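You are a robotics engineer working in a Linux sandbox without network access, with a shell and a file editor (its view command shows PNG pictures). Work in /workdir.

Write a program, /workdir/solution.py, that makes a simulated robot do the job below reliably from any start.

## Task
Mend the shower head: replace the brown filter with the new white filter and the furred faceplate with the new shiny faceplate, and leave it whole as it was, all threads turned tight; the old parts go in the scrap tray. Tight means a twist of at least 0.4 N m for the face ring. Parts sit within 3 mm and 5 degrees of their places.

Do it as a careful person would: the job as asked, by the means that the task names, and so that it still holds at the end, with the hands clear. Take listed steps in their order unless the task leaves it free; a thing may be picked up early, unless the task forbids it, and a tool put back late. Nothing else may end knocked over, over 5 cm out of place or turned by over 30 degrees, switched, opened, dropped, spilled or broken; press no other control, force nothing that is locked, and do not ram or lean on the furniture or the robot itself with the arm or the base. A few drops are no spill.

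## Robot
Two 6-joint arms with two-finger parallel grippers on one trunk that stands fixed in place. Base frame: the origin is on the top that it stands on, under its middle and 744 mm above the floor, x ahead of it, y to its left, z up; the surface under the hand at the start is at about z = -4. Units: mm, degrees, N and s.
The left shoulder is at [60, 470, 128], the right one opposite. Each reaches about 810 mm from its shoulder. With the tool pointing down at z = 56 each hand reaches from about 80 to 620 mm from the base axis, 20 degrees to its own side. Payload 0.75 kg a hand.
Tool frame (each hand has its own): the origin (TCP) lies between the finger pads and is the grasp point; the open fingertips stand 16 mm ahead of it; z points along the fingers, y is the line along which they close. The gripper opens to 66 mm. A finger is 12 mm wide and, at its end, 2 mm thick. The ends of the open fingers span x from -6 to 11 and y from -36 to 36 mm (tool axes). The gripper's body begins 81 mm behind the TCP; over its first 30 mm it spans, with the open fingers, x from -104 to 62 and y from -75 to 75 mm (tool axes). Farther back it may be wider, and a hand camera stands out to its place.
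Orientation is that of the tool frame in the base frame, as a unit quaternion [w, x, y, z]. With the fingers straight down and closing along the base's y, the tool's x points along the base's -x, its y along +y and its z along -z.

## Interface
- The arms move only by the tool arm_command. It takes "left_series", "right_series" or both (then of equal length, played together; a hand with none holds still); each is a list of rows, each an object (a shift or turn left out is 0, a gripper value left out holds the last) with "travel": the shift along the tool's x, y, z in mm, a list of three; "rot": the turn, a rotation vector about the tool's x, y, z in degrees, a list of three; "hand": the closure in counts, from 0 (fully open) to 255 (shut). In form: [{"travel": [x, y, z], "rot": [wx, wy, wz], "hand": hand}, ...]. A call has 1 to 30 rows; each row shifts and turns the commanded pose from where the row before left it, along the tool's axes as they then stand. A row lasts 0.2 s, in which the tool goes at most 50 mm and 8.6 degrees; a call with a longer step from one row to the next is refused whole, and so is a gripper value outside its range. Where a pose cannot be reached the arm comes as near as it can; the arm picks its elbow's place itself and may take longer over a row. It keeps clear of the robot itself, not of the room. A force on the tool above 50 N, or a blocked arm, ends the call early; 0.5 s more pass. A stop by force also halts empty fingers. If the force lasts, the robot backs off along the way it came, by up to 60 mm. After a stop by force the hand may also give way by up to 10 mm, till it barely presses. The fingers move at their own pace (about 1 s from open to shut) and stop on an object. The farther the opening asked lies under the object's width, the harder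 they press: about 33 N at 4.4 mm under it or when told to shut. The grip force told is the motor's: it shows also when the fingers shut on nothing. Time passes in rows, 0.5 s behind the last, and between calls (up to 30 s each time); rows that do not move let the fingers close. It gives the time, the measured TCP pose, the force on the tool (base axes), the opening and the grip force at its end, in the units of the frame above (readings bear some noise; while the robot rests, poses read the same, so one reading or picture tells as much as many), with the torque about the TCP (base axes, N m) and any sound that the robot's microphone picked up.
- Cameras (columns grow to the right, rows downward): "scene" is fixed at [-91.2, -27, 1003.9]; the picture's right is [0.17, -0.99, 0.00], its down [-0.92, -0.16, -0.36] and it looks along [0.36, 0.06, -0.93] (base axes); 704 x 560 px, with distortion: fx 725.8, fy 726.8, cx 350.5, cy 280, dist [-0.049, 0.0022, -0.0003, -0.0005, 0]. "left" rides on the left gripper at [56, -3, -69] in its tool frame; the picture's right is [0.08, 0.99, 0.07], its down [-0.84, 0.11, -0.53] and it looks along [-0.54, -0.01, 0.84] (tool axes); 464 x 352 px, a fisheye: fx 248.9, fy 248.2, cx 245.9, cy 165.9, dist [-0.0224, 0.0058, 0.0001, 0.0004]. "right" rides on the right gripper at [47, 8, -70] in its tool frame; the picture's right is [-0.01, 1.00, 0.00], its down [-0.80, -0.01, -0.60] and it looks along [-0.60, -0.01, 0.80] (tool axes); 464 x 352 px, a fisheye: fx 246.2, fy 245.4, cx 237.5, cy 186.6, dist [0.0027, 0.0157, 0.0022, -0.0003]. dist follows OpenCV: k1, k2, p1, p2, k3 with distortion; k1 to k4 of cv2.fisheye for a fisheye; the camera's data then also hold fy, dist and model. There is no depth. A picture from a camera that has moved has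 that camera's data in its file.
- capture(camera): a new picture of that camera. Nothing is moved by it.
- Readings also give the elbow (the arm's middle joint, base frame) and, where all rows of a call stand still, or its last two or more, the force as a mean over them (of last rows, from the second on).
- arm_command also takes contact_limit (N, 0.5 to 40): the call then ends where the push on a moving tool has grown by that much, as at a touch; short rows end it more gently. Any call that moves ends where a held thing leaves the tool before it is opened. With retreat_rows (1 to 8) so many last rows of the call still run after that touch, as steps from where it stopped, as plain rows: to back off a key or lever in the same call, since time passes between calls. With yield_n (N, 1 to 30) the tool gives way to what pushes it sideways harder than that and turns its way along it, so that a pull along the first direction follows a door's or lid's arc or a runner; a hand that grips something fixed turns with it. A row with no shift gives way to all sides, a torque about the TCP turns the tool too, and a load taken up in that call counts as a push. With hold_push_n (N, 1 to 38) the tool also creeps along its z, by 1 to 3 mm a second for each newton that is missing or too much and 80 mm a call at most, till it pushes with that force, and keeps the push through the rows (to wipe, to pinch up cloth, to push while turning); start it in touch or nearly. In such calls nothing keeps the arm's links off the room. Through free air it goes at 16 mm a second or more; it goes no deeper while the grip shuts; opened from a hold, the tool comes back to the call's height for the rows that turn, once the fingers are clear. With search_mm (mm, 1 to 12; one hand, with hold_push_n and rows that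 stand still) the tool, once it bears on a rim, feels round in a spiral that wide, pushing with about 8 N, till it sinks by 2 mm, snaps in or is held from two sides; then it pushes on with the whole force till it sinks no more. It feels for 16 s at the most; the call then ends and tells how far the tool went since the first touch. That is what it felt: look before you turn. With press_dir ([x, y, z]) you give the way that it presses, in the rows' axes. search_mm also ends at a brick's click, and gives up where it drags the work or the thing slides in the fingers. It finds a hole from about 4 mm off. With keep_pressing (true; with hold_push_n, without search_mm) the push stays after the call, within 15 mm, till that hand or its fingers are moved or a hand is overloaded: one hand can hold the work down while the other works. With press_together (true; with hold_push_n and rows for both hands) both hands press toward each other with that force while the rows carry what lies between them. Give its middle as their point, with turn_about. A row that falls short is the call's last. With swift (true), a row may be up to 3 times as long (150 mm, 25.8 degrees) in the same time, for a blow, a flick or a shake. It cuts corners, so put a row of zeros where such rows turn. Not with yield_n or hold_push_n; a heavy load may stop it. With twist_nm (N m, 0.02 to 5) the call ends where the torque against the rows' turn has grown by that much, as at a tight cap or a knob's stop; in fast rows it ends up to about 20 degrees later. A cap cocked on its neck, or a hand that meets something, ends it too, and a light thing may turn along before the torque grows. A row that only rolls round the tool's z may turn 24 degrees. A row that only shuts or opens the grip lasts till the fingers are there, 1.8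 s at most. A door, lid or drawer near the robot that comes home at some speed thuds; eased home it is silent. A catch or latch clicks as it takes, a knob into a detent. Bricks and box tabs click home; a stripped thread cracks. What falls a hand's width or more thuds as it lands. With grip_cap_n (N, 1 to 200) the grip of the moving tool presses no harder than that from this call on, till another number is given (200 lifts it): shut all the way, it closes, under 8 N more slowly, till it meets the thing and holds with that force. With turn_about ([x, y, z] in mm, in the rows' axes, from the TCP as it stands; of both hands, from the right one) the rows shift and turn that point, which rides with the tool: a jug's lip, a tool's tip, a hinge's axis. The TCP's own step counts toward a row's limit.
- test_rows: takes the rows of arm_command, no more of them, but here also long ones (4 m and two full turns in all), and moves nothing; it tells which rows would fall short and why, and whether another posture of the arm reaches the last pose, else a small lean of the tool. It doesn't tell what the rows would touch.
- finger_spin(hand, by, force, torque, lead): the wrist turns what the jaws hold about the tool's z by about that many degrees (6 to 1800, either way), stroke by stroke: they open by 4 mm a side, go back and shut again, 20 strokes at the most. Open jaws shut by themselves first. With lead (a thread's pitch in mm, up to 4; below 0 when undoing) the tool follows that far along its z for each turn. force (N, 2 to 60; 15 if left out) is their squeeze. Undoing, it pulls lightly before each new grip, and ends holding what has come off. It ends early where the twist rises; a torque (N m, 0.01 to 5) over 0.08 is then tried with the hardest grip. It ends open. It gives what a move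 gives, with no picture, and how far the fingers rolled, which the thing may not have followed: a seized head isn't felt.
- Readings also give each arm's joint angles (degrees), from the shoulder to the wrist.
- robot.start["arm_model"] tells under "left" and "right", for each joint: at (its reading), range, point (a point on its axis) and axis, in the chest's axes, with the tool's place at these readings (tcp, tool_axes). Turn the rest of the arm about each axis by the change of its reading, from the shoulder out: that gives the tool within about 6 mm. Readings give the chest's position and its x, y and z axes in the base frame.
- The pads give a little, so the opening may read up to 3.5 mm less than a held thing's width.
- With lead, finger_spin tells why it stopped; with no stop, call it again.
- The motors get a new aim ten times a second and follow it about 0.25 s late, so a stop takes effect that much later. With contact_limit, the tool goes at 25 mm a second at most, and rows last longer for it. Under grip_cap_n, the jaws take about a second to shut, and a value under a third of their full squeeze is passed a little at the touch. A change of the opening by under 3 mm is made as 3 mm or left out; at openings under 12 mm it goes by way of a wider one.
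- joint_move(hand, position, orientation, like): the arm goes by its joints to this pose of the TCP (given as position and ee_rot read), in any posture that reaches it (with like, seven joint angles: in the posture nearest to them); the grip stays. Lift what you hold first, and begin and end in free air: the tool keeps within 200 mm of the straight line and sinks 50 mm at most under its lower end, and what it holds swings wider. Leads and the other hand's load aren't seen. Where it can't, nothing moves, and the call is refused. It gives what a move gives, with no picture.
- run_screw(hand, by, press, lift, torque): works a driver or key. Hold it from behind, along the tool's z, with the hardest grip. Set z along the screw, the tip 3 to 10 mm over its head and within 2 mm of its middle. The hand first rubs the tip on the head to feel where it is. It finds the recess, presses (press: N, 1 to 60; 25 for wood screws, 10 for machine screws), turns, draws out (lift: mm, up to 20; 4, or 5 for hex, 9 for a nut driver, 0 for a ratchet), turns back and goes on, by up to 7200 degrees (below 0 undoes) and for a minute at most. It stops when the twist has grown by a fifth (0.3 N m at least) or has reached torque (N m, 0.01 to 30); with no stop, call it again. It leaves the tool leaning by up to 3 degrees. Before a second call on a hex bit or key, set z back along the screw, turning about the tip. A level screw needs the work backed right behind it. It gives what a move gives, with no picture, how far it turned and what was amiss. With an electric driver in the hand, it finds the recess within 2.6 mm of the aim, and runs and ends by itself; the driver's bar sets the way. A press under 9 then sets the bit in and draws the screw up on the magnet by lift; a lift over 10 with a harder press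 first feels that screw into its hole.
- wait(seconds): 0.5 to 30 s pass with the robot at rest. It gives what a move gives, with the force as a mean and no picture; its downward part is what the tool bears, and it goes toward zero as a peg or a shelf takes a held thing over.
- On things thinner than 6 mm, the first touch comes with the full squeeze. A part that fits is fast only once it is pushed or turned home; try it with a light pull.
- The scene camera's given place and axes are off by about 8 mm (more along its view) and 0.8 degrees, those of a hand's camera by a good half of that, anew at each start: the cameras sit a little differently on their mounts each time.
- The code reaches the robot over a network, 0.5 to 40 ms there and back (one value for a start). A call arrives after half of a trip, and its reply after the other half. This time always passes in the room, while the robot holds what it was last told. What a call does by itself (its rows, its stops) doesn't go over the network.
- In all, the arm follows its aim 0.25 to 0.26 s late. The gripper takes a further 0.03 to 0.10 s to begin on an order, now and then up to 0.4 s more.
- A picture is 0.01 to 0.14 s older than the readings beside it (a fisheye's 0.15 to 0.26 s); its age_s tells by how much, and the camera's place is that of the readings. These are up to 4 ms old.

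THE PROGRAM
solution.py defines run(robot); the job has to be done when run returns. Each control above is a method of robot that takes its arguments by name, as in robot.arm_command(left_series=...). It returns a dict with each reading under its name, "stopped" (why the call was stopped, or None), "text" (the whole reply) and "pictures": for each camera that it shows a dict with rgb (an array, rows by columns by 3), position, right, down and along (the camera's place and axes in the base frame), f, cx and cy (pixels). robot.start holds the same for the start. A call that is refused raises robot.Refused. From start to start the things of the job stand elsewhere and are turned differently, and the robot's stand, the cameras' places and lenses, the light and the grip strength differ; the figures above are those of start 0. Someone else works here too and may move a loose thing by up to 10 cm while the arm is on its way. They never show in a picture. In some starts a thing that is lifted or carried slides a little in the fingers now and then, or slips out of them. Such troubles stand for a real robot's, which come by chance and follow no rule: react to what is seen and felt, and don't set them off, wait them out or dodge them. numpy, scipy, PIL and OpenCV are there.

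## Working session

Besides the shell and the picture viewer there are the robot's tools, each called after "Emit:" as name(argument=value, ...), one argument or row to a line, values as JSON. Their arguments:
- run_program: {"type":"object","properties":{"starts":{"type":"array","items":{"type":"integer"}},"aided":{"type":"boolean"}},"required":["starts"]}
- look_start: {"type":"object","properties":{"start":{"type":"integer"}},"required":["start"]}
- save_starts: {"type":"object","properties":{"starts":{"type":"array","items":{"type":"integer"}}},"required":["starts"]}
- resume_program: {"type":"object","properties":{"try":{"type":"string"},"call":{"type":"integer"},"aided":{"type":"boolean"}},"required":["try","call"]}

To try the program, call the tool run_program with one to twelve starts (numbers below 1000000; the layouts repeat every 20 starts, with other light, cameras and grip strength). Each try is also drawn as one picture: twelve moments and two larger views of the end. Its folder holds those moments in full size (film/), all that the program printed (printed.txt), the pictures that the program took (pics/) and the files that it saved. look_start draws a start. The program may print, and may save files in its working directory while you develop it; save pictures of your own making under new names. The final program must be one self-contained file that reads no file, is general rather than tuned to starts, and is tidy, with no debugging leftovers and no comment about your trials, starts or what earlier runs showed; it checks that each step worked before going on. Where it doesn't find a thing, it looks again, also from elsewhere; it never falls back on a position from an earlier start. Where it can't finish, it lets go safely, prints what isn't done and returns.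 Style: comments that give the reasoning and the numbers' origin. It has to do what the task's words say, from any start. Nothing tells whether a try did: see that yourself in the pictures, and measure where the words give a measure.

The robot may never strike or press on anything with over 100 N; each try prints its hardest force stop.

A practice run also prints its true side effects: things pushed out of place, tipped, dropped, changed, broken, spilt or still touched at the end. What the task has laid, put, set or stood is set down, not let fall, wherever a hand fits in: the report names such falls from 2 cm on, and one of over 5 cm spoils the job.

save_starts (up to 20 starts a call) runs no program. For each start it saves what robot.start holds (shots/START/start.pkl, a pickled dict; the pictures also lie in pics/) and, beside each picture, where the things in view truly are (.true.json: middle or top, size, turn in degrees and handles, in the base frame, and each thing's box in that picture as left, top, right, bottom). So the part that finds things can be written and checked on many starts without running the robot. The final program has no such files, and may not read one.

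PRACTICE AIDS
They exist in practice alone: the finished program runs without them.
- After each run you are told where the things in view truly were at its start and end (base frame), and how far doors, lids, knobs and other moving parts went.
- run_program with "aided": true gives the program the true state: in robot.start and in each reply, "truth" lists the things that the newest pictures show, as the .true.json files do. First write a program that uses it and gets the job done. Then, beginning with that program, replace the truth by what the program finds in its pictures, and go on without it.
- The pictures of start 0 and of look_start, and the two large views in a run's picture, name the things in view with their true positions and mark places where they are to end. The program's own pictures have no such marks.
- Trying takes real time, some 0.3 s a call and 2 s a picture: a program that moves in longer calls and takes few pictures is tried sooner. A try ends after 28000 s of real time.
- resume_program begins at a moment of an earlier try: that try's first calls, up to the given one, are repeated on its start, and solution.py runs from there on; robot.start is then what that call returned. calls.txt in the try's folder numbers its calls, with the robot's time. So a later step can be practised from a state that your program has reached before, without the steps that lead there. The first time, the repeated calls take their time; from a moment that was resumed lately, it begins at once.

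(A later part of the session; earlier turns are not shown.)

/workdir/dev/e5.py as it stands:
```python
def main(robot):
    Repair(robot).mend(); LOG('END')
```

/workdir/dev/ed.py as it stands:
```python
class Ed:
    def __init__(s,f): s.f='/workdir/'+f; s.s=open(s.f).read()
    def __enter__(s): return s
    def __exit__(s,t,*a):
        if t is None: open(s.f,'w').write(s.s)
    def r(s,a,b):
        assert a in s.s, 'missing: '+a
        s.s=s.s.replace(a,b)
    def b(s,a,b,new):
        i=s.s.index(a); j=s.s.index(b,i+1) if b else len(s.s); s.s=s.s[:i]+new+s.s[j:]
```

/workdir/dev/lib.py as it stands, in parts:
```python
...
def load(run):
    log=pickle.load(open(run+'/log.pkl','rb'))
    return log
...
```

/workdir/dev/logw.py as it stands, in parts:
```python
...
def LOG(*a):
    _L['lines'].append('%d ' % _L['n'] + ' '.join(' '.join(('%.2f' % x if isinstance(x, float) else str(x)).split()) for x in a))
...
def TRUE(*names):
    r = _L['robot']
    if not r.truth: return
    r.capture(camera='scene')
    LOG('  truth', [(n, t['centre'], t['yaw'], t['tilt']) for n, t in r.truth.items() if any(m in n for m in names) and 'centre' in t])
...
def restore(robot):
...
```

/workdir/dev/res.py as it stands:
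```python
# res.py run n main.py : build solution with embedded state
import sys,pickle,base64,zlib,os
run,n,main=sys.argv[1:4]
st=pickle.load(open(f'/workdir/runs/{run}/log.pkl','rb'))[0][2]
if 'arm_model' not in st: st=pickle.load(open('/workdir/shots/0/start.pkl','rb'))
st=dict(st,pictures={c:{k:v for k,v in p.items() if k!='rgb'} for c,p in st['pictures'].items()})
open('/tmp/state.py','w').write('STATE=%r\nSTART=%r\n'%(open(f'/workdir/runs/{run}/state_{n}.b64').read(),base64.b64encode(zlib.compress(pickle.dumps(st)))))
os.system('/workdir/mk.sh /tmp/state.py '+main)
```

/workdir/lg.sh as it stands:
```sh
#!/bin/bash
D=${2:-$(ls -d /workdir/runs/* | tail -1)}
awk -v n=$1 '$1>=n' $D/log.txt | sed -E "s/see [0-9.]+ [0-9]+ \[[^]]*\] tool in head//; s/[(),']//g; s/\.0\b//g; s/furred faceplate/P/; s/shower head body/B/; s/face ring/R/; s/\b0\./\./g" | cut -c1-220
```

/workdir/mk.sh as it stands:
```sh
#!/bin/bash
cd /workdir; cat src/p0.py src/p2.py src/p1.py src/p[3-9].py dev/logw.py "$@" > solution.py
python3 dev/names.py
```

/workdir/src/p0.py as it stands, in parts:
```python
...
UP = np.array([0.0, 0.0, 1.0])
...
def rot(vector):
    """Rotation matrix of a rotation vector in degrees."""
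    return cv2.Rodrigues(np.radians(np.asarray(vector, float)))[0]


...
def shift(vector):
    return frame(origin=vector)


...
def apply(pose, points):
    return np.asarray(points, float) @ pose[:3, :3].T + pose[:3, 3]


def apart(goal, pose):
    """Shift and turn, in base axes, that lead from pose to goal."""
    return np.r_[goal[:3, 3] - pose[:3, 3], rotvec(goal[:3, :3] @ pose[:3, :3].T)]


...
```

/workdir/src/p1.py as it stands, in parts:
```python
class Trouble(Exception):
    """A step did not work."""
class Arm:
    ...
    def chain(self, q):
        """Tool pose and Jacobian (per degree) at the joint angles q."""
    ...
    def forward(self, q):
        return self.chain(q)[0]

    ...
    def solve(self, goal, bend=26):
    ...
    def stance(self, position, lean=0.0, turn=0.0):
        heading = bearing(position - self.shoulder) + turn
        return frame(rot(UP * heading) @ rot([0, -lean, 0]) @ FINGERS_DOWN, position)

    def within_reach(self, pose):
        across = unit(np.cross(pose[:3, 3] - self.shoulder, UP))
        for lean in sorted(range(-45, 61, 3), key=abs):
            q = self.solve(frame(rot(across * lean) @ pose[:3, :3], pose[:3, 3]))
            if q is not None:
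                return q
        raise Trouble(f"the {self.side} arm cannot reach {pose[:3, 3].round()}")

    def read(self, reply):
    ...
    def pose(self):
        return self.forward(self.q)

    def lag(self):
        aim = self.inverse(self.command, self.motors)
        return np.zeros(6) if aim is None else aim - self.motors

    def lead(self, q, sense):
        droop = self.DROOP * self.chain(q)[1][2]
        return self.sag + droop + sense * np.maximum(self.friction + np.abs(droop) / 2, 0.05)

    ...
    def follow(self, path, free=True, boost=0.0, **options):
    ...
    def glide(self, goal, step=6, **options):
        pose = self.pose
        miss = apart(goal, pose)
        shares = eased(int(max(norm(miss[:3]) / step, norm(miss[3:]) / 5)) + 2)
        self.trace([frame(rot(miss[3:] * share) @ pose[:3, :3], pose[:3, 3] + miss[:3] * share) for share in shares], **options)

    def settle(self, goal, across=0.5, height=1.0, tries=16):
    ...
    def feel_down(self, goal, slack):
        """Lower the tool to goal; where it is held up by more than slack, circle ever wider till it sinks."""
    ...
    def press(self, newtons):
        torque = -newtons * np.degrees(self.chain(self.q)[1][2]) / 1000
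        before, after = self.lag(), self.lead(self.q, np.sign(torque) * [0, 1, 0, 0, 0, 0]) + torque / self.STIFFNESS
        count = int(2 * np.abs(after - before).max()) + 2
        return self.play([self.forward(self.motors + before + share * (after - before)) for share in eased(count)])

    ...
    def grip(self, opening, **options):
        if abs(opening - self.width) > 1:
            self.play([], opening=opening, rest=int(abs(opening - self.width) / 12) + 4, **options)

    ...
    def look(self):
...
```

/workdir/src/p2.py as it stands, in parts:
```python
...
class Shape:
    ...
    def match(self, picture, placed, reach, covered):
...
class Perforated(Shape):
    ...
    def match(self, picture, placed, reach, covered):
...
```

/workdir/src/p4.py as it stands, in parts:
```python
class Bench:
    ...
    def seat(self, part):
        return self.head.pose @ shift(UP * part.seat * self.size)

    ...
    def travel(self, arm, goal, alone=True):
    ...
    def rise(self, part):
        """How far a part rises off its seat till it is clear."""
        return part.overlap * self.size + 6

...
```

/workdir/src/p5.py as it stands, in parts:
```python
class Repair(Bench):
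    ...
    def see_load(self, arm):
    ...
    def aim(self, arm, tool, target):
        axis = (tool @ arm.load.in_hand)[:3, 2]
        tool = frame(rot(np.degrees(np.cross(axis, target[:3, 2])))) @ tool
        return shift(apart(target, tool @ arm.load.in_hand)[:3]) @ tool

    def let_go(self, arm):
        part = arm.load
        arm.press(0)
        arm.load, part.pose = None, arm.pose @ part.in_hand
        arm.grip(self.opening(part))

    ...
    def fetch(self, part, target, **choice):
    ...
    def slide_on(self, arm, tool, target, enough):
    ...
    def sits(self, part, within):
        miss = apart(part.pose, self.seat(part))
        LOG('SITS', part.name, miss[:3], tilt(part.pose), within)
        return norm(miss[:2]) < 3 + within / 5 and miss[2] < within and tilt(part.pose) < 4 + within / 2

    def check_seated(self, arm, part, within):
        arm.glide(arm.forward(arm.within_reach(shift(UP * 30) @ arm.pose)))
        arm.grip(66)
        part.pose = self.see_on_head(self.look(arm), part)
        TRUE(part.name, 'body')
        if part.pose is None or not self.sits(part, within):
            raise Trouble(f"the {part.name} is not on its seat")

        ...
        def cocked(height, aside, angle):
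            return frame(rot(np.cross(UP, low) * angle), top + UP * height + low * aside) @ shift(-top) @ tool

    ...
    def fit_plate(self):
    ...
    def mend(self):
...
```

Emit:
run_program(
  starts=[10,17,18,19],
  aided=true,
)

```text
start 10: the program ran to its end; ended at 1203 s after 567 calls; force stops 0; side effects: sh body tipped; picture: runs/038_start10/film.png
truly, at the start (base frame, mm): white filter middle [127.0, -233.0, 23.0], turned -105.0 degrees; shiny faceplate middle [247.0, -295.0, 4.0], turned 64.0 degrees; face ring middle [290.0, -58.0, 92.0], turned -105.0 degrees; furred faceplate middle [290.0, -58.0, 104.0], turned -105.0 degrees; scrap top [264.0, 241.0, -2.0], turned -133.0 degrees; shower head body middle [290.0, -58.0, 48.0], turned -105.0 degrees; leaflet middle [547.0, -30.0, 126.0], turned -103.0 degrees; scrap tray middle [264.0, 241.0, 8.0], turned -133.0 degrees
truly, at the end (base frame, mm): white filter middle [306.0, -29.0, 53.0], turned -115.0 degrees; shiny faceplate middle [247.0, -295.0, 4.0], turned 64.0 degrees; face ring middle [157.0, -100.0, 2.0], turned -57.0 degrees; brown filter middle [241.0, 215.0, 27.0], turned -71.0 degrees; furred faceplate middle [288.0, 264.0, 8.0], turned -16.0 degrees; scrap top [264.0, 241.0, -2.0], turned -133.0 degrees; scrap tray middle [264.0, 241.0, 8.0], turned -133.0 degrees; shower head body middle [283.0, -68.0, 38.0], turned -77.0 degrees
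Could not scrap the furred faceplate: the furred faceplate has left the fingers
Could not fit the white filter: the white filter is not on its seat
Could not fit the white filter: the white filter is nowhere to be seen
Could not fit the white filter: the white filter is nowhere to be seen
Could not fit the white filter: the white filter is nowhere to be seen
Could not fit the white filter: the white filter is nowhere to be seen
Not done: fit the white filter; fit the shiny faceplate; screw the face ring tight; take the hands away

start 17: the program ran to its end; ended at 1000 s after 468 calls; force stops 0; side effects: sh body tipped; picture: runs/038_start17/film.png
truly, at the start (base frame, mm): white filter middle [219.0, -38.0, 21.0], turned -130.0 degrees; shiny faceplate middle [221.0, -259.0, 5.0], turned 69.0 degrees; face ring middle [298.0, 6.0, 83.0], turned -79.0 degrees; furred faceplate middle [298.0, 6.0, 93.0], turned -79.0 degrees; scrap top [147.0, 144.0, 0.0], turned -92.0 degrees; shower head body middle [298.0, 6.0, 44.0], turned -79.0 degrees; scrap tray middle [147.0, 144.0, 9.0], turned -92.0 degrees; leaflet middle [513.0, 190.0, 139.0], turned -82.0 degrees
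truly, at the end (base frame, mm): white filter middle [204.0, -72.0, 19.0], turned 173.0 degrees; shiny faceplate middle [221.0, -259.0, 5.0], turned 69.0 degrees; face ring middle [317.0, 143.0, 3.0], turned 10.0 degrees; brown filter middle [147.0, 109.0, 25.0], turned -90.0 degrees; furred faceplate middle [150.0, 180.0, 9.0], turned -86.0 degrees; scrap top [147.0, 144.0, 0.0], turned -92.0 degrees; leaflet middle [513.0, 190.0, 139.0], turned -82.0 degrees; scrap tray middle [147.0, 144.0, 9.0], turned -92.0 degrees; shower head body middle [218.0, -26.0, 18.0], turned -16.0 degrees
Could not fit the white filter: the right arm cannot reach [285. -22. 124.]
Could not fit the white filter: the white filter is nowhere to be seen
Could not fit the white filter: the white filter is nowhere to be seen
Could not fit the white filter: the white filter is nowhere to be seen
Could not fit the white filter: the white filter is nowhere to be seen
Not done: fit the white filter; fit the shiny faceplate; screw the face ring tight; take the hands away

start 18: the program ran to its end; ended at 871 s after 406 calls; force stops 0; side effects: none; picture: runs/038_start18/film.png
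truly, at the start (base frame, mm): white filter middle [193.0, -168.0, 20.0], turned -144.0 degrees; shiny faceplate middle [59.0, -245.0, 4.0], turned 86.0 degrees; face ring middle [208.0, -48.0, 81.0], turned -94.0 degrees; furred faceplate middle [208.0, -48.0, 92.0], turned -94.0 degrees; scrap top [205.0, 128.0, -2.0], turned -142.0 degrees; shower head body middle [208.0, -48.0, 42.0], turned -94.0 degrees; leaflet middle [490.0, 44.0, 133.0], turned -92.0 degrees
truly, at the end (base frame, mm): white filter middle [207.0, -48.0, 70.0], turned -146.0 degrees; shiny faceplate middle [207.0, -49.0, 92.0], turned 58.0 degrees; face ring middle [208.0, -48.0, 81.0], turned 150.0 degrees; brown filter middle [174.0, 101.0, 24.0], turned -39.0 degrees; furred faceplate middle [236.0, 149.0, 8.0], turned -159.0 degrees; scrap top [205.0, 128.0, -2.0], turned -142.0 degrees; scrap tray middle [205.0, 128.0, 9.0], turned -142.0 degrees; shower head body middle [208.0, -48.0, 42.0], turned -97.0 degrees; leaflet middle [490.0, 44.0, 133.0], turned -92.0 degrees
The shower head is mended.

start 19: the program ran to its end; ended at 902 s after 428 calls; force stops 0; side effects: none; picture: runs/038_start19/film.png
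truly, at the start (base frame, mm): white filter middle [263.0, -98.0, 22.0], turned -30.0 degrees; shiny faceplate middle [198.0, -131.0, 5.0], turned 50.0 degrees; face ring middle [333.0, 4.0, 87.0], turned -84.0 degrees; furred faceplate middle [333.0, 4.0, 98.0], turned -84.0 degrees; scrap top [273.0, 177.0, -2.0], turned -81.0 degrees; shower head body middle [333.0, 4.0, 45.0], turned -84.0 degrees; scrap tray middle [273.0, 177.0, 8.0], turned -81.0 degrees; leaflet middle [634.0, -5.0, 131.0], turned -84.0 degrees
truly, at the end (base frame, mm): shiny faceplate middle [333.0, 4.0, 98.0], turned 37.0 degrees; face ring middle [333.0, 4.0, 87.0], turned -84.0 degrees; brown filter middle [278.0, 145.0, 25.0], turned -69.0 degrees; furred faceplate middle [269.0, 207.0, 8.0], turned -103.0 degrees; scrap top [274.0, 177.0, -2.0], turned -81.0 degrees; scrap tray middle [274.0, 177.0, 8.0], turned -81.0 degrees; shower head body middle [333.0, 4.0, 45.0], turned -87.0 degrees
Could not screw the face ring tight: the left arm cannot reach [334.   1. 127.]
The shower head is mended.
```

```bash
cd /workdir && ./lg.sh 60 runs/038_start10 | grep -v ' see ' | head -70 | cut -c1-330
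```

```text
69 closed R -.65
71 undo False 1.69 -.14
84 settle 7 8 [-.14 .05 -.41 .41 -.23 -.21]
86 closed R -.65
88 undo False 3.74 -.09
96 closed R .05
98 undo False 5.01 -.16
100 trial [-. -.66 4.19] .68 [-1.88 -1.28 4.27]
112 closed R -.65
114 undo False 6.87 -.07
116 trial [1.07 1.06 8.59] .69 [-.55 -.5 -.09]
126 down R 1 [-.35 2.11 1.91] [-.01 1.95 8.63]
130 STEP scrap the P
130 plan P 12.88 left 10.00
143 closed P -.90
145 ! arm_command 332.90 {stopped: stopped in row 5 left hand: the held thing left the tool; the commanded pose is now the measured one stopped in row 5 left hand: the held thing left the tool; the commanded pose is now 
145 TROUBLE the P has left the fingers
146 truth [white filter [127 -233 23] -105 0 shiny faceplate [247 -295 4] 64 0 R [157 -100 2] -57 0 P [289 -57 104] -98 0 B [290 -58 48] -102 0 leaflet [547 -30 126] -103 0 scrap tray [264 241 8] -133 0]
154 STEP scrap the P
156 plan P 12.88 left 10.00
167 closed P -.90
171 tray cells 2464 0
174 tray cells 1973 0
178 down P 1 [ 1.04 -.48 1.08] [-.38 -1.94 11.64]
182 STEP scrap the brown filter
182 SITS brown filter [. . .] .00 25
182 pull plan 7.00
193 hold -2.63 [.34 .37 .71] [-1.11 -1.4 10.63]
206 closed brown filter -1.94
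207 pull 8 [-.71 .11 3.94] -11.33 [-3.66 2.82 -.58]
208 pull 16 [-.61 .49 8.43] -8.12 [-3.66 2.82 -.59]
209 pull 24 [-.72 .86 17.74] -11.73 [-3.66 2.82 -.59]
214 tray cells 2752 0
217 tray cells 2191 0
221 down brown filter 1 [ .54 -1.48 1.94] [-2.74 1.65 12.11]
229 STEP fit the white filter
233 unseen white filter .00
235 candidate white filter [ 127.5 -235. -8.96]
237 SITS white filter [-163.97 -173.87 -56.21] .83 20
237 plan white filter .00 right .00
251 closed white filter -1.54
271 orbit 1.50 4.46 [-.05 .49 4.16]
273 orbit 3 4.16 [.05 .49 3.36]
273 slid white filter False [ .05 .49 31.56] [. .]
274 truth [white filter [290 -57 112] -118 0 B [290 -58 48] -103 0]
285 orbit 1.50 4.33 [1.22 .33 4.34]
287 orbit 3 4.34 [1.72 .83 3.24]
287 slid white filter False [ 1.72 .83 41.44] [. .]
288 truth [white filter [291 -57 122] -118 1 B [290 -59 64] -103 4]
309 slid white filter True [. .74 7.03] [. .]
314 unseen white filter .00
315 truth [white filter [306 -29 53] -115 69 B [283 -68 38] -77 72]
315 TROUBLE the white filter is not on its seat
316 truth [white filter [306 -29 53] -115 69 shiny faceplate [247 -295 4] 64 0 R [157 -100 2] -57 0 P [288 264 8] -16 0 B [283 -68 38] -77 72 leaflet [547 -30 126] -103 0 scrap tray [264 241 8] -133 0 brown filter [241 2
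325 STEP fit the white filter
327 unseen white filter .00
329 candidate white filter [302.5 -5. -8.96]
331 unseen white filter .16
339 candidate white filter [327.5 2.5 -8.96]
342 unseen white filter .41
344 candidate white filter [330. -30. -8.96]
347 unseen white filter .17
349 candidate white filter [340. 10. -8.96]
352 unseen white filter .48
352 unseen white filter .17
354 candidate white filter [335. -32.5 -8.96]
357 unseen white filter .12
359 candidate white filter [322.5 -5. -8.96]
361 unseen white filter .16
364 candidate white filter [327.5 -25. -8.96]
```

```bash
cd /workdir && ./lg.sh 60 runs/038_start17 | grep -v ' see ' | head -50| cut -c1-330; ./lg.sh 60 runs/038_start19 | grep -E 'undo|trial|hooked|screw|tight|TROUB'; ./lg.sh 60 runs/038_start18 | grep -E 'undo|trial|hooked|screw|tight|TROUB'
```

```text
69 closed R .26
71 undo False 1.92 -.16
79 closed R -.74
81 undo False 2.78 -.15
95 closed R .26
97 undo False 4.46 -.09
99 trial [-.97 .93 6.53] .74 [-1.18 2.79 -.25]
110 down R 4 [.4 .02 .11] [-.22 1.4 10.42]
114 STEP scrap the P
114 plan P .65 left .00
125 closed P -1.81
129 tray cells 1914 0
132 tray cells 1103 0
137 down P 4 [ .49 -.88 -.35] [-.91 3.42 13.99]
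141 STEP scrap the brown filter
141 SITS brown filter [. . .] .00 25
141 pull plan 22.84
146 unseen brown filter .40
150 hold -2.23 [-.7 1.57 1.08] [ .31 3.94 12.79]
160 closed brown filter -1.65
161 pull 8 [-.68 .86 -2.76] -7.68 [-1.93 .29 .46]
163 pull 16 [-1.03 1.39 -2.53] -15.92 [-2.71 1.16 .51]
165 pull 24 [-1.85 2.03 -.31] -18.99 [-3.11 1.11 .54]
167 pull 32 [-2.95 2.45 5.93] -18.20 [-3.2 .88 .39]
169 pull 40 [-3.4 2.35 10.71] -18.49 [-3.2 .55 .44]
171 pull 48 [-3.73 2.46 16.87] -18.79 [-3.18 .29 .48]
176 tray cells 2258 0
179 tray cells 1969 0
184 down brown filter 4 [ .55 -.9 -.7 ] [ .98 -.94 11.98]
192 STEP fit the white filter
196 unseen white filter .00
198 candidate white filter [225. -37.5 -5.83]
200 SITS white filter [-78.49 -41.66 -51.45] 2.24 20
200 plan white filter .00 right .00
214 closed white filter -1.45
230 orbit 1.50 6.97 [-.12 1.55 6.76]
232 orbit 3 6.76 [.27 1.35 6.46]
232 slid white filter False [ .27 1.35 29.36] [. .]
233 truth [white filter [298 7 102] -136 1 B [298 7 44] -77 1]
256 settle 15 16 [24.38 47.43 23.92 2.15 -1.37 -1.05]
256 TROUBLE the right arm cannot reach [285. -22. 124.]
257 truth [white filter [280 -29 98] -127 40 shiny faceplate [221 -259 5] 69 0 R [317 143 3] 10 0 P [150 180 9] -86 0 B [291 0 61] -57 40 scrap tray [147 144 9] -92 0 leaflet [513 190 139] -82 0 brown filter [147 109 25]
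266 down white filter -2 [-.84 .43 7.68] [2.25 5.28 5.3 ]
272 STEP fit the white filter
274 unseen white filter .00
276 candidate white filter [197.5 -92.5 -5.83]
278 unseen white filter .21
280 candidate white filter [ 200. -105. -5.83]
282 unseen white filter .24
288 candidate white filter [202.5 -95. -5.83]
70 undo False 2.92 -.16
88 undo False 3.14 -.14
99 undo False 4.88 -.14
101 trial [-.35 .19 6.51] .74 [-.55 1. 6.39]
112 undo False 5.71 -.11
114 trial [-.4 .02 8.98] .77 [-.49 1.37 -.64]
298 STEP screw the R tight
317 TROUBLE the left arm cannot reach [334. 1. 127.]
327 STEP screw the R tight
344 screw 3.39 .15
362 screw 1.80 .16
383 screw -.11 .17
422 tight .15 [. .01 .04 .41 .55 .66 .75]
71 undo False 1.60 -.18
83 undo False 2.74 -.07
93 undo False 4.52 -.04
95 trial [-.62 -.97 4.45] .73 [-1.24 -1.09 4.38]
107 undo False 6.09 -.07
109 trial [-.61 -.22 7.61] .72 [-.68 -1.66 -.06]
283 STEP screw the R tight
309 hooked [-.15 -.89 -7.14] [ 1.28 1.32 -.58]
326 screw 4.11 .11
340 screw 3.07 .09
357 screw 1.25 .07
400 tight .10 [. .11 .29 .4 .44 .5 .52 .52 .59 .68 .71 .83]
```

View /workdir/runs/038_start10/film.png

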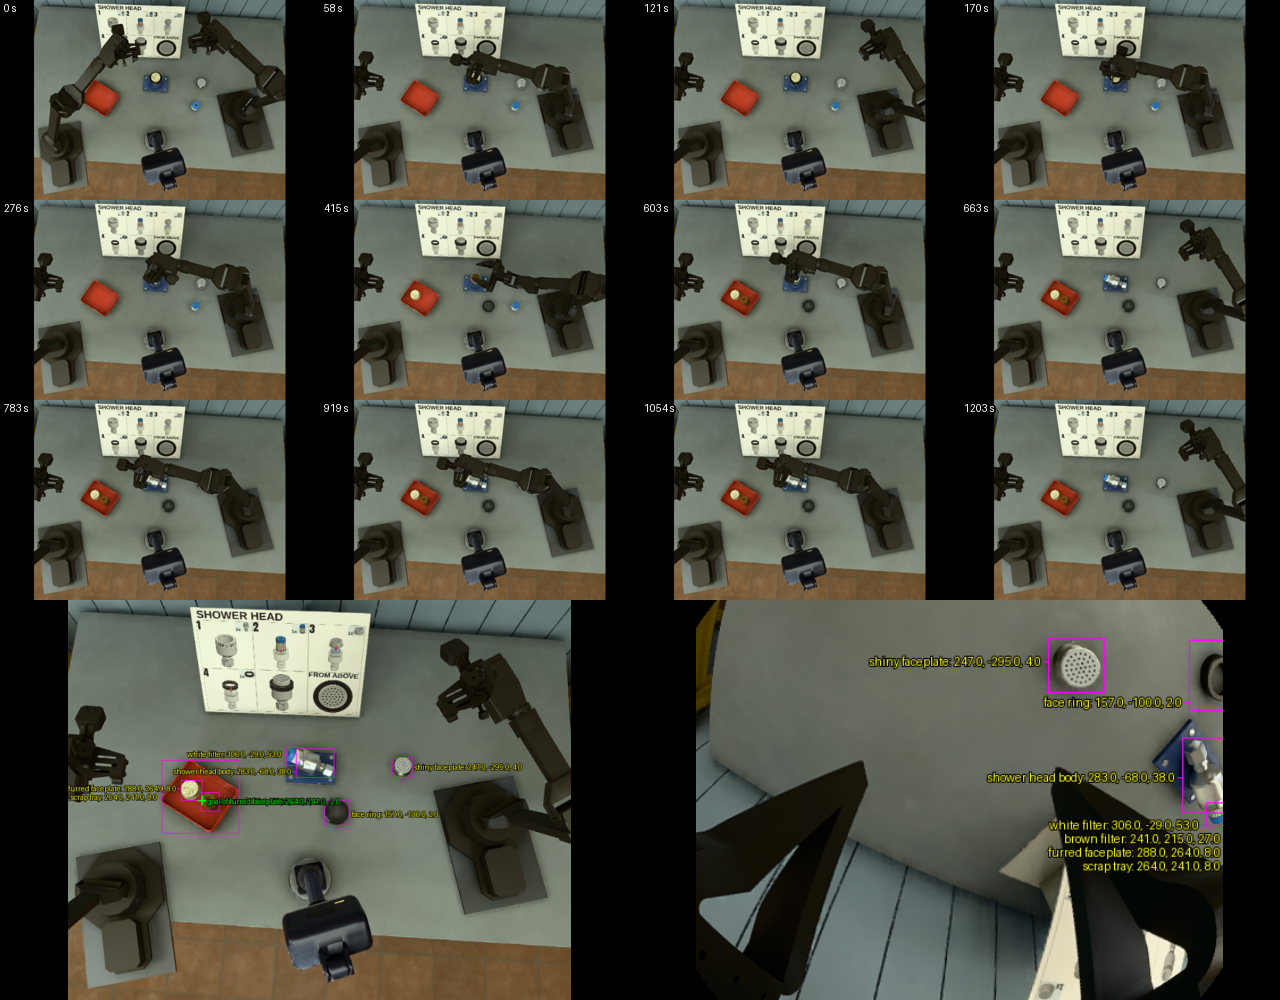

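```bash
cd /workdir && ./lg.sh 237 runs/038_start10 | head -44 | cut -c1-200; ./lg.sh 200 runs/038_start17 | head -24 | cut -c1-200; cat dev/show.py; ls runs/038_start10 | grep -E 'fit_0(2[5-9]|30)'
```

```text
237 see white filter .84 49 [-1.07 -3.11 1.28 -.35 .75 -. ]
237 SITS white filter [-163.97 -173.87 -56.21] .83 20
237 plan white filter .00 right .00
240 see white filter .81 46 [-.05 -.33 .01 .03 -.03 -. ]
242 see white filter .88 50 [-.7 .29 -.01 .11 -.07 -. ]
244 see white filter .84 49 [ .05 -.07 -.13 .16 -.08 -. ]
251 closed white filter -1.54
255 see white filter .90 38 [ .24 .18 -.61 .39 -.76 . ]
257 see white filter .90 38 [ .12 -.11 .06 -.08 -.16 . ]
259 see white filter .90 38 [-.09 -.07 -.02 -.08 .12 -. ]
271 orbit 1.50 4.46 [-.05 .49 4.16]
273 orbit 3 4.16 [.05 .49 3.36]
273 slid white filter False [ .05 .49 31.56] [. .]
274 truth [white filter [290 -57 112] -118 0 B [290 -58 48] -103 0]
276 see white filter .67 28 [ 1.15 1.48 -.12 1.57 -1.23 -.01]
278 see white filter .67 28 [ .11 .06 -. .07 -.13 . ]
280 see white filter .67 28 [ .05 -.05 .01 -.05 -.05 . ]
285 orbit 1.50 4.33 [1.22 .33 4.34]
287 orbit 3 4.34 [1.72 .83 3.24]
287 slid white filter False [ 1.72 .83 41.44] [. .]
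288 truth [white filter [291 -57 122] -118 1 B [290 -59 64] -103 4]
290 see white filter .62 26 [-.5 -.59 .38 -.61 .47 .01]
292 see white filter .62 26 [-.13 -.18 .08 -.18 .14 . ]
292 see white filter .83 24 [ 9.27 16.69 2.07 19.04 -11.12 -.21]
294 see white filter .79 23 [-.01 .02 .36 .05 -.08 .01]
309 slid white filter True [. .74 7.03] [. .]
314 unseen white filter .00
315 truth [white filter [306 -29 53] -115 69 B [283 -68 38] -77 72]
315 TROUBLE the white filter is not on its seat
316 truth [white filter [306 -29 53] -115 69 shiny faceplate [247 -295 4] 64 0 R [157 -100 2] -57 0 P [288 264 8] -16 0 B [283 -68 38] -77 72 leaflet [547 -30 126] -103 0 scrap tray [264 241 8] -133 0
325 STEP fit the white filter
327 unseen white filter .00
329 candidate white filter [302.5 -5. -8.96]
331 unseen white filter .16
339 candidate white filter [327.5 2.5 -8.96]
342 unseen white filter .41
344 candidate white filter [330. -30. -8.96]
347 unseen white filter .17
349 candidate white filter [340. 10. -8.96]
352 unseen white filter .48
352 unseen white filter .17
354 candidate white filter [335. -32.5 -8.96]
357 unseen white filter .12
359 candidate white filter [322.5 -5. -8.96]
200 see white filter .82 47 [ .18 .18 -1.02 2.02 -.95 -. ]
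200 SITS white filter [-78.49 -41.66 -51.45] 2.24 20
200 plan white filter .00 right .00
203 see white filter .72 42 [ .19 -.17 .09 -. -.01 -. ]
205 see white filter .72 42 [-.36 -.34 .15 -.01 -.03 -. ]
207 see white filter .71 41 [-.13 .24 -.05 -.05 .02 -. ]
214 closed white filter -1.45
218 see white filter .83 35 [-.43 -1.32 .1 -1.68 1.37 -.01]
220 see white filter .86 36 [-.08 .01 -.07 .01 .22 -. ]
222 see white filter .88 37 [ .13 -.15 .02 -.18 -.21 -. ]
230 orbit 1.50 6.97 [-.12 1.55 6.76]
232 orbit 3 6.76 [.27 1.35 6.46]
232 slid white filter False [ .27 1.35 29.36] [. .]
233 truth [white filter [298 7 102] -136 1 B [298 7 44] -77 1]
235 see white filter .69 29 [ .23 .92 -.24 1.03 -.19 -.01]
235 see white filter 1.00 28 [ 7.25 14.35 3.64 19.74 -10.04 -.14]
237 see white filter .96 25 [ .02 .15 .24 .26 -.12 -. ]
239 see white filter .92 24 [ .06 -.04 -.02 -.04 -.03 . ]
256 settle 15 16 [24.38 47.43 23.92 2.15 -1.37 -1.05]
256 TROUBLE the right arm cannot reach [285. -22. 124.]
257 truth [white filter [280 -29 98] -127 40 shiny faceplate [221 -259 5] 69 0 R [317 143 3] 10 0 P [150 180 9] -86 0 B [291 0 61] -57 40 scrap tray [147 144 9] -92 0 leaflet [513 190 139] -82 0 brown
266 down white filter -2 [-.84 .43 7.68] [2.25 5.28 5.3 ]
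272 STEP fit the white filter
274 unseen white filter .00
# show.py cols scale run:n[,n...] ...   (run like 014_start5)
import sys,pickle,cv2,numpy as np
sys.path.insert(0,'/workdir/dev'); from mont import mont
ims=[]
for a in sys.argv[3:]:
    run,ns=a.split(':'); log=pickle.load(open('/workdir/runs/'+run+'/log.pkl','rb'))
    for n in ns.split(','):
        n=int(n)%len(log)
        while not log[n][2]['pictures']: n+=1
        p=list(log[n][2]['pictures'].values())[0]; im=cv2.imdecode(p['rgb'],1)[...,::-1].copy()
        cv2.putText(im,'%s:%d'%(run,n),(4,16),0,.55,(0,255,255),1); ims.append(im)
mont(ims,'/workdir/v/a.png',int(sys.argv[1]),float(sys.argv[2]))
fit_0255_white_filter.jpg
fit_0257_white_filter.jpg
fit_0259_white_filter.jpg
fit_0276_white_filter.jpg
fit_0278_white_filter.jpg
fit_0280_white_filter.jpg
fit_0290_white_filter.jpg
fit_0292_white_filter.jpg
fit_0294_white_filter.jpg
```

```bash
cd /workdir && python3 dev/show.py 3 1 038_start10:255,259,276,280,290,292 038_start17:222,235,237; cat > dev/calls.py <<'E'
import sys,pickle,numpy as np
np.set_printoptions(precision=1,suppress=True)
run,side,a,b=sys.argv[1:5]; log=pickle.load(open('/workdir/runs/'+run+'/log.pkl','rb'))
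for n in range(int(a),int(b)+1):
    name,kw,r=log[n]
    if name=='capture':
        print(n,'cap',kw['camera'],*['%s %s t%s'%(t['name'][:6],np.array(t['centre']).astype(int),t['tilt']) for t in r.get('truth') or [] if 'centre' in t and any(m in t['name'] for m in sys.argv[5:])])
    else: print(n,len(kw.get(side+'_series',[])),np.array(r[side+'_position']),np.array(r.get(side+'_mean force',r[side+'_wrist_force'])),r[side+'_grip_width'])
E
python3 dev/calls.py 038_start10 right 255 294 white body
```

```text
255 cap right white  [290 -59 169] t1 shower [290 -58  48] t0
256 6 [291.8 -57.9 179.6] [ 4.8 10.5  2.1] 35.0
257 cap right white  [291 -59 144] t0 shower [290 -58  48] t0
258 5 [290.1 -57.8 164.3] [6.4 9.8 1.8] 35.0
259 cap right white  [290 -59 129] t1 shower [290 -58  48] t0
260 4 [290.3 -56.7 161.6] [ 5.8 11.   1.5] 35.0
261 3 [289.7 -57.6 161.6] [ 0.3  0.8 -3.2] 35.0
262 3 [290.1 -57.6 161.6] [ 2.2  4.3 -1.8] 35.0
263 3 [290.7 -56.4 165.5] [5.3 8.9 0.7] 35.0
264 3 [290.3 -56.5 163.8] [-0.7 -0.8  1.4] 35.0
265 3 [290.4 -57.5 163.7] [ 0.4  0.8 -0.1] 35.0
266 3 [290.4 -57.4 163.7] [2.3 3.  1.1] 35.0
267 3 [290.4 -57.4 163.7] [2.5 3.2 0.7] 35.0
268 7 [289.6 -57.5 154.9] [1.6 3.1 6.4] 35.0
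269 7 [289.9 -56.7 148.6] [2.  3.7 9.4] 35.0
270 29 [290.2 -56.7 148.3] [-6.  -8.8  1.1] 35.0
271 5 [290.  -56.6 148.3] [-1.  -1.3  6.3] 35.0
272 29 [291.3 -57.5 147.6] [-6.  -7.4 -0.2] 35.0
273 5 [290.1 -56.6 147.5] [2.  3.1 6.7] 35.0
274 cap scene white  [290 -57 112] t0 shower [290 -58  48] t0
275 12 [289.8 -58.3 177.3] [-0.9 -1.8 -6.6] 35.0
276 cap right white  [289 -59 142] t1 shower [289 -59  78] t0
277 4 [289.9 -57.4 178.7] [ -5.7 -10.3  -6. ] 35.0
278 cap right white  [289 -59 143] t1 shower [288 -61  79] t1
279 5 [290.1 -57.9 164.4] [2.9 6.1 1.3] 35.0
280 cap right white  [289 -59 129] t1 shower [288 -61  65] t1
281 4 [290.2 -57.8 164.4] [ 0.9  0.8 -0.1] 35.0
282 3 [290.3 -57.5 164.4] [2.3 2.9 1.2] 35.0
283 7 [291.8 -56.  158.7] [4.2 6.5 9.6] 35.0
284 29 [291.6 -56.5 158.5] [-5.7 -7.5  0.1] 35.0
285 5 [291.3 -56.8 158.7] [0.9 0.8 4.5] 35.0
286 29 [291.5 -57.3 158.3] [-6.  -8.   0.1] 35.0
287 5 [291.8 -56.3 157.6] [2.8 3.6 6.4] 35.0
288 cap scene white  [291 -57 122] t1 shower [290 -59  64] t4
289 9 [290.3 -57.9 180.6] [-4.1 -7.3 -4.5] 35.0
290 cap right white  [289 -58 145] t1 shower [287 -61  87] t5
291 4 [290.8 -58.3 176.1] [ 7.2 12.1  0.3] 35.0
292 cap right white  [290 -59 141] t1 shower [288 -61  83] t5
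293 7 [294.2 -55.7 164.7] [ -8.5 -13.7  -6.6] 35.0
294 cap right white  [288 -65 131] t17 shower [278 -82  77] t22
```

View /workdir/v/a.png

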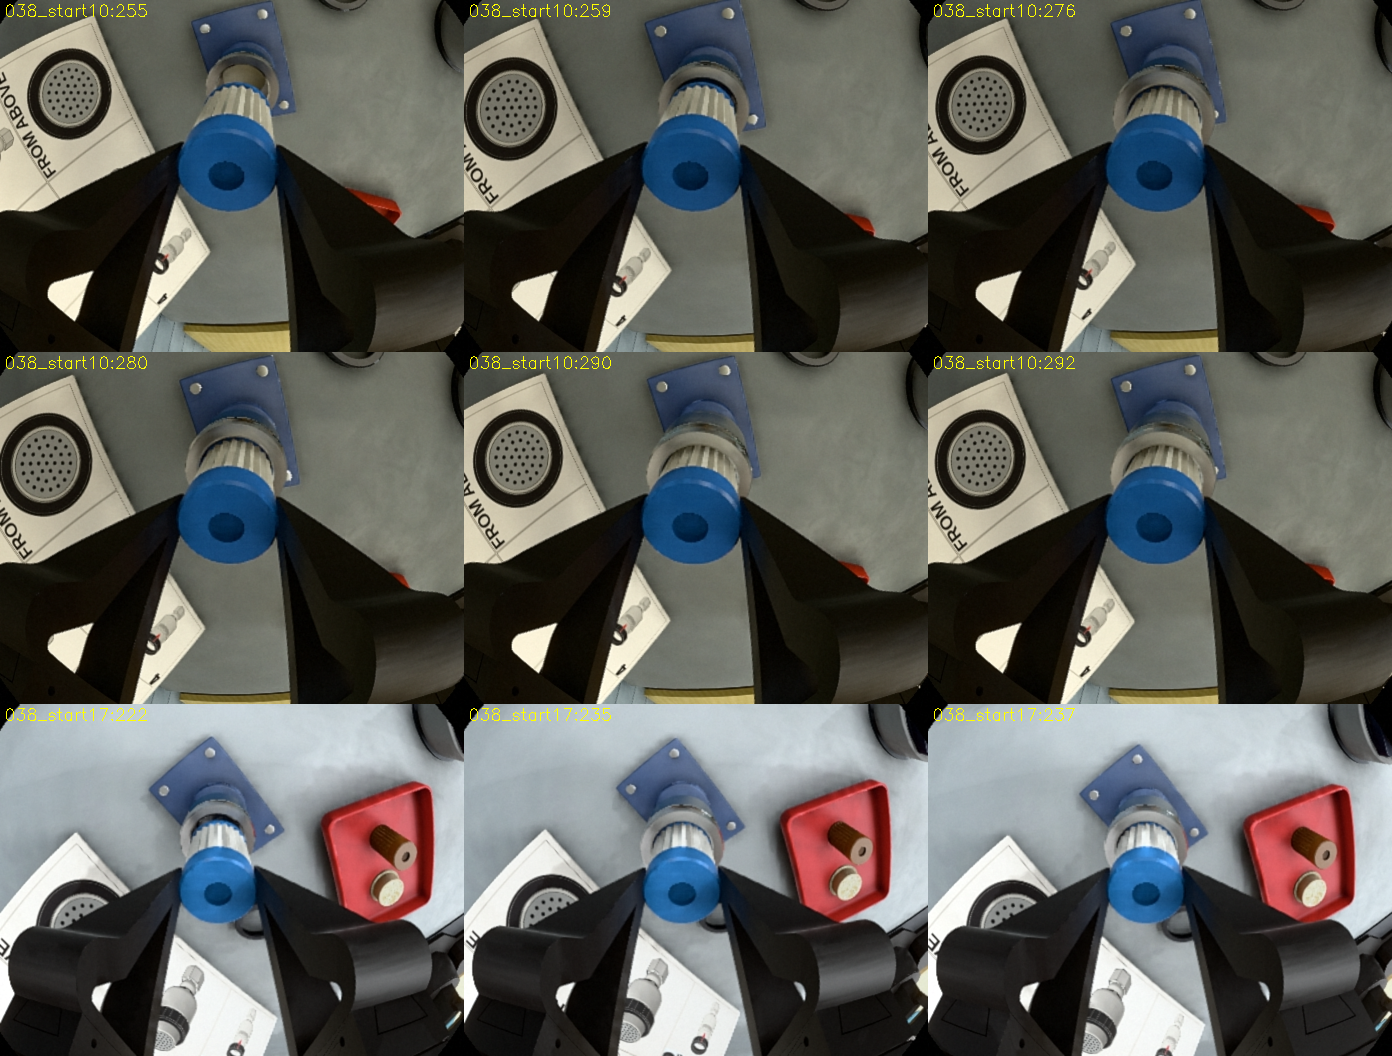

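```bash
cd /workdir && cat > /tmp/ins.py <<'E'
import pickle,glob,re,numpy as np
for d in sorted(glob.glob('runs/0[23]*')):
    try: L=open(d+'/log.txt').read().split('\n')
    except: continue
    s=[l for l in L if 'slid white' in l]
    if not s: continue
    n=int(s[0].split()[0]); log=pickle.load(open(d+'/log.pkl','rb'))
    side='right' if 'right_series' in log[n][1] else 'left'
    h=float(re.findall(r'\[([^\]]*)\]',s[0])[0].split()[2]); z0=log[n][2][side+'_position'][2]-h
    out=[]
    for k in range(n,n-14,-1):
        if log[k][0]!='arm_command': break
        r=log[k][2]; z=r[side+'_position'][2]-z0
        if z>43: break
        out.append('%.0f:%.0fN'%(z,r.get(side+'_mean force',r[side+'_wrist_force'])[2]))
    pulls=[l.split(']')[1].split()[0] for l in L if re.match(r'\d+ pull \d',l)]
    homes=['%s:%s'%(l.split()[2],re.findall(r'\[([^\]]*)\]',l)[0].split()[2]) for l in L if re.match(r'\d+ home',l)]
    print(d[5:],*out[::-1],'| pull',min(map(float,pulls)) if pulls else '','| home',*homes[:4])
E
python3 /tmp/ins.py; python3 dev/calls.py 038_start17 left 159 176 brown body
```

```text
022_start1 40:0N 41:-2N 41:-1N 34:4N 24:5N 15:5N 3:5N 0:5N | pull -6.75 | home 3:-0.15 12:-0.19 22:-0.19 32:-0.08
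029_start5 38:3N 29:4N 18:4N 9:4N 1:4N | pull -5.36 | home 3:-0.45 12:-0.53 22:-0.53 32:-0.53
030_start12 42:1N 43:-0N 43:1N 42:1N 33:3N 23:2N 15:4N 4:4N 0:4N | pull -7.88 | home 3:0.2 12:0. 22:0.01 32:0.01
030_start13 31:3N 25:3N 15:4N 6:4N -0:4N | pull -6.58 | home 3:-0.33 12:-0.33 22:-0.33 32:-0.32
030_start14 43:-3N 43:0N 43:0N 34:4N 26:6N 23:1N 23:0N 16:6N 1:6N | pull -17.77 | home 3:0.21 12:-1.78 22:-1.88 32:-2.08
030_start15 35:3N 28:3N 17:3N 7:2N -1:3N | pull -4.29 | home 3:-0.5 12:-0.6 22:-0.7 32:-0.8
030_start16 38:2N 32:4N 28:-3N 28:-1N 19:5N 8:4N 2:4N | pull -6.74 | home 3:1.39 12:-0.02 22:0.18 32:0.28
030_start18 34:3N 25:4N 15:4N 4:4N 1:4N | pull -5.61 | home 3:0.21 12:-1.09 22:-1.09 32:-1.19
038_start10 39:6N 33:9N 32:1N 32:6N 32:-0N 32:7N | pull -11.73 | home
038_start17 43:2N 33:8N 30:13N 30:0N 30:11N 29:2N 29:13N | pull -18.99 | home
038_start18 34:3N 25:4N 15:4N 3:4N 1:4N | pull -6.76 | home 3:0.46 12:-0.85 22:-0.85 32:-0.85
038_start19 37:4N 30:6N 25:-4N 25:-0N 20:5N 14:-4N 14:1N 12:4N -1:5N | pull -6.21 | home 3:-0.9 12:-1. 22:-1.1 32:-1.1
159 8 [298.6  14.9 104.8] [ 0.1 -0.9  2.5] 31.1
160 6 [298.6  14.9 104.8] [ 0.1 -0.9  2.4] 30.4
161 4 [298.2  15.5 104.9] [-3.   4.7 -7.7] 30.4
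162 4 [297.8  16.  105.2] [ -2.8   2.8 -15.9] 30.4
163 0 [297.1  16.6 105.7] [ -3.9   5.  -13.4] 30.4
164 4 [296.9  16.6 107.5] [ -3.    3.1 -19. ] 30.4
165 0 [296.   16.9 108. ] [ -3.3   3.  -16.6] 30.4
166 4 [295.7  17.  113.8] [ -3.5   3.9 -18.2] 30.4
167 0 [295.5  17.  114.1] [ -2.5   1.9 -15.7] 30.4
168 4 [295.2  16.9 118.6] [ -2.9   2.5 -18.5] 30.4
169 0 [294.9  16.9 119. ] [ -2.6   2.3 -16.8] 30.4
170 4 [294.8  17.  124.8] [ -2.1   1.3 -18.8] 30.4
171 0 [294.4  17.  125.8] [ -3.    3.4 -18.1] 30.4
172 4 [294.6  17.  133.1] [ -3.2   3.  -17.1] 30.4
173 8 [294.8  16.9 133.2] [  5.4 -12.4  -8.4] 30.4
174 7 [294.1  17.  184.5] [-5.   9.6 -4.7] 30.4
175 12 [147.7 116.8 186.1] [ 2.  -7.7  1.9] 30.4
176 cap left brown  [147 105 154] t7 shower [296   6  44] t2
```

```bash
cd /workdir && cat > /tmp/ed1.py <<'E'
import sys; sys.path.insert(0,'/workdir/dev')
from ed import Ed
with Ed('src/p1.py') as e:
    e.r('''    def regain_command(self):''', '''    def strain(self, q, newtons):
        return -newtons * np.degrees(self.chain(q)[1][2]) / 1000 / self.STIFFNESS

    def regain_command(self):''')
    e.r("def follow(self, path, free=True, boost=0.0, **options):", "def follow(self, path, free=True, boost=0.0, newtons=0.0, **options):")
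    e.r("self.lead(aim, sense) + sense * boost))", "self.lead(aim, sense) + sense * boost + self.strain(aim, newtons)))")
    e.r('''        torque = -newtons * np.degrees(self.chain(self.q)[1][2]) / 1000
        before, after = self.lag(), self.lead(self.q, np.sign(torque) * [0, 1, 0, 0, 0, 0]) + torque / self.STIFFNESS
''', '''        strain = self.strain(self.q, newtons)
        before, after = self.lag(), self.lead(self.q, np.sign(strain) * [0, 1, 0, 0, 0, 0]) + strain
''')
    e.r('''    def correct(self, offset):''', '''    def push_down(self, goal):
        """Push the tool straight down toward goal, harder whenever it stalls; tells how far above it stays."""
        newtons, height = 0, self.pose[2, 3] - goal[2, 3]
        while height > 2 and newtons < 25:
            self.glide(shift(UP * max(height - 6, -2)) @ goal, step=3, free=False, newtons=newtons)
            before, height = height, self.pose[2, 3] - goal[2, 3]
            LOG('  push', newtons, apart(self.pose, goal)[:3], self.force[2])
            newtons += 3 * (height > before - 3)
        self.press(0)
        return height

    def correct(self, offset):''')
with Ed('src/p5.py') as e:
    e.b('    def slide_on(', '    def sits(', '''    def slide_on(self, part, target):
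        mouth = part.overlap * self.size
        arm, tool = self.fetch(part, target)
        self.travel(arm, tool)
        for attempt in range(8):
            aside = shift(rot(UP * 137.5 * attempt)[:, 0] * 0.8 * np.sqrt(max(attempt - 1, 0)))
            for height in (7 if attempt else 22, 7, 5):
                self.see_load(arm)
                tool = self.aim(arm, tool, aside @ target)
                arm.glide(arm.forward(arm.within_reach(shift(UP * (mouth + height)) @ tool)), step=8)
            arm.settle(shift(UP * (mouth + 5)) @ tool, 0.45, 1.5)
            done = arm.feel_down(shift(UP * (mouth - 5)) @ tool, 3)
            if part is self.new_filter:
                done = arm.push_down(tool) < mouth - 4
            else:
                done = done and arm.feel_down(shift(-UP) @ tool, 3.5)
            LOG('  slid', arm.load.name, done, apart(arm.pose, tool)[:3], apart(target, self.seat(arm.load))[:2])
            if done:
                self.let_go(arm)
                return arm
            TRUE(arm.load.name, 'body')
            arm.glide(shift(UP * (mouth + 7)) @ tool, step=4, free=False)
        raise Trouble(f"the {part.name} does not go onto its seat")

''')
    e.b('''        if not self.sits(part, 20):
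            arm, give''', '''    def fit_plate(''', '''        if not self.sits(part, 36):
            self.check_seated(self.slide_on(part, self.seat(part)), part, 36)
        arm = self.ring_arm
        top = arm.stance(apply(part.pose, UP * part.shape.height * self.size)) @ shift([-2, 0, -16])
        home = shift(UP * (self.seat(part)[2, 3] - part.pose[2, 3])) @ top
        self.travel(arm, shift(UP * 25) @ top)
        self.look(arm)
        arm.grip(18)
        arm.glide(shift(UP * 6) @ top)
        arm.settle(shift(UP * 6) @ top, 1.0, 2.0)
        arm.push_down(shift(UP * -6) @ home)
        self.check_seated(arm, part, 2.5)

''')
    e.r('''            arm, give = self.fetch(part, target)
            self.slide_on(arm, give, target, 2.5)
            self.let_go(arm)
            self.check_seated(arm, part, 2)
''', '''            self.check_seated(self.slide_on(part, target), part, 2)
''')
    e.r("for height in range(8, 110, 8):", "for height in range(8, 130, 8):")
    e.r("if arm.pose[2, 3] - take[2, 3] > 22:", "if arm.pose[2, 3] - take[2, 3] > self.rise(part) - 3:")
    e.r('''            arm.glide(cocked(7, 3, 11), step=1.5)
''', '''            if arm.solve(cocked(7, 3, 11), bend=15) is None:
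                continue
            arm.glide(cocked(7, 3, 11), step=1.5)
''')
E
python3 /tmp/ed1.py && cat > dev/e6.py <<'E'
def main(robot):
    restore(robot).mend(); LOG('END')
E
python3 dev/res.py 038_start17 192 dev/e6.py
```

```text
(no output)
```

Emit:
resume_program(
  try="038_start17",
  call=192,
  aided=true,
)

```text
start 17: the program ran to its end; ended at 833 s after 214 calls; force stops 0; side effects: none; picture: runs/039_start17/film.png
truly, at the start (base frame, mm): white filter middle [219.0, -38.0, 21.0], turned -130.0 degrees; shiny faceplate middle [221.0, -259.0, 5.0], turned 69.0 degrees; face ring middle [298.0, 6.0, 83.0], turned -79.0 degrees; furred faceplate middle [298.0, 6.0, 93.0], turned -79.0 degrees; scrap top [147.0, 144.0, 0.0], turned -92.0 degrees; shower head body middle [298.0, 6.0, 44.0], turned -79.0 degrees; scrap tray middle [147.0, 144.0, 9.0], turned -92.0 degrees; leaflet middle [513.0, 190.0, 139.0], turned -82.0 degrees
truly, at the end (base frame, mm): shiny faceplate middle [298.0, 7.0, 93.0], turned 75.0 degrees; face ring middle [298.0, 6.0, 83.0], turned 133.0 degrees; brown filter middle [147.0, 109.0, 25.0], turned -90.0 degrees; furred faceplate middle [150.0, 180.0, 9.0], turned -86.0 degrees; scrap top [147.0, 144.0, 0.0], turned -92.0 degrees; leaflet middle [513.0, 190.0, 139.0], turned -82.0 degrees; scrap tray middle [147.0, 144.0, 9.0], turned -92.0 degrees; shower head body middle [298.0, 6.0, 44.0], turned -82.0 degrees
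The shower head is mended.
```

```bash
cd /workdir && ./lg.sh 0 | grep -v ' see ' | cut -c1-130; ./mk.sh dev/e5.py
```

```text
1 STEP fit the white filter
5 unseen white filter .00
7 candidate white filter [225. -37.5 -5.83]
9 SITS white filter [-78.68 -41.91 -51.4 ] 2.32 36
9 plan white filter .00 right .00
19 closed white filter -1.45
38 push 0 [ .5 .47 33.46] 5.22
39 push 3 [ .09 .55 30.86] 11.76
40 push 6 [ .09 .64 28.67] 15.11
41 push 9 [-.03 .4 23.68] 10.92
42 push 9 [-.14 -.01 23.64] 11.59
43 push 12 [-.14 .77 18.07] 12.42
44 push 12 [-.27 .42 11.39] 13.97
45 push 12 [-.38 .11 11.16] 13.05
46 push 15 [-.11 .36 .8 ] 15.20
47 slid white filter True [-.21 .36 .8 ] [. .]
53 truth [white filter [297 6 74] -137 0 B [297 7 44] -77 0]
53 SITS white filter [.03 .69 1.14] .22 36
59 push 0 [.45 .06 7.16] 3.28
60 push 0 [ .73 -.65 6.88] 11.35
61 push 3 [ .63 -.45 6.82] 14.92
62 push 6 [ .04 -.24 6.3 ] 13.04
63 push 9 [.24 .16 4.91] 18.97
64 push 12 [.24 .16 4.91] 20.92
65 push 15 [.24 .26 4.92] 23.08
66 push 18 [.24 .16 4.91] 23.25
67 push 21 [.24 .16 4.91] 27.34
68 push 24 [.24 .16 4.91] 31.68
73 truth [white filter [297 6 71] -137 0 B [297 6 44] -77 0]
73 SITS white filter [ .41 -.44 -.66] .36 2.50
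73 STEP fit the shiny faceplate
74 unseen shiny faceplate .00
76 candidate shiny faceplate [ 230. -260. -5.83]
78 SITS shiny faceplate [ -78.9 -264.63 -88.26] .23 2
78 plan shiny faceplate .00 right .00
89 closed shiny faceplate -1.11
109 slid shiny faceplate True [-.43 .24 -.26] [ .09 -.42]
115 truth [shiny faceplate [297 6 93] 80 0 B [298 7 44] -77 0]
115 SITS shiny faceplate [-.24 .45 -.15] .98 2
115 STEP screw the R tight
115 SITS R [ 21.73 135.79 -79.56] .20 15
115 plan R .00 left .00
125 closed R .26
141 hooked [ .04 -.72 -8.8 ] [ .15 -1.04 -.41]
149 closed R -.64
154 screw 2.54 .10
163 closed R .06
168 screw .92 .13
182 settle 7 8 [ .93 -.97 -.32 -.56 -.43 .1 ]
184 closed R -.24
189 ! arm_command 791.20 {stopped: stopped in row 21 left hand: the torque grew by the amount asked; the commanded pose is now the
202 settle 7 8 [ .17 -.84 -1.87 -.81 -.5 -.39]
204 closed R .26
208 tight .13 [. .12 .39 .7 .73]
213 truth [R [298 6 83] 133 0 B [298 6 44] -82 0]
213 SITS R [ .31 -.22 -.34] .89 15
213 SITS R [ .31 -.22 -.34] .89 2.50
213 STEP take the hands away
214 END
undefined STATE restore
undefined START Fake
```

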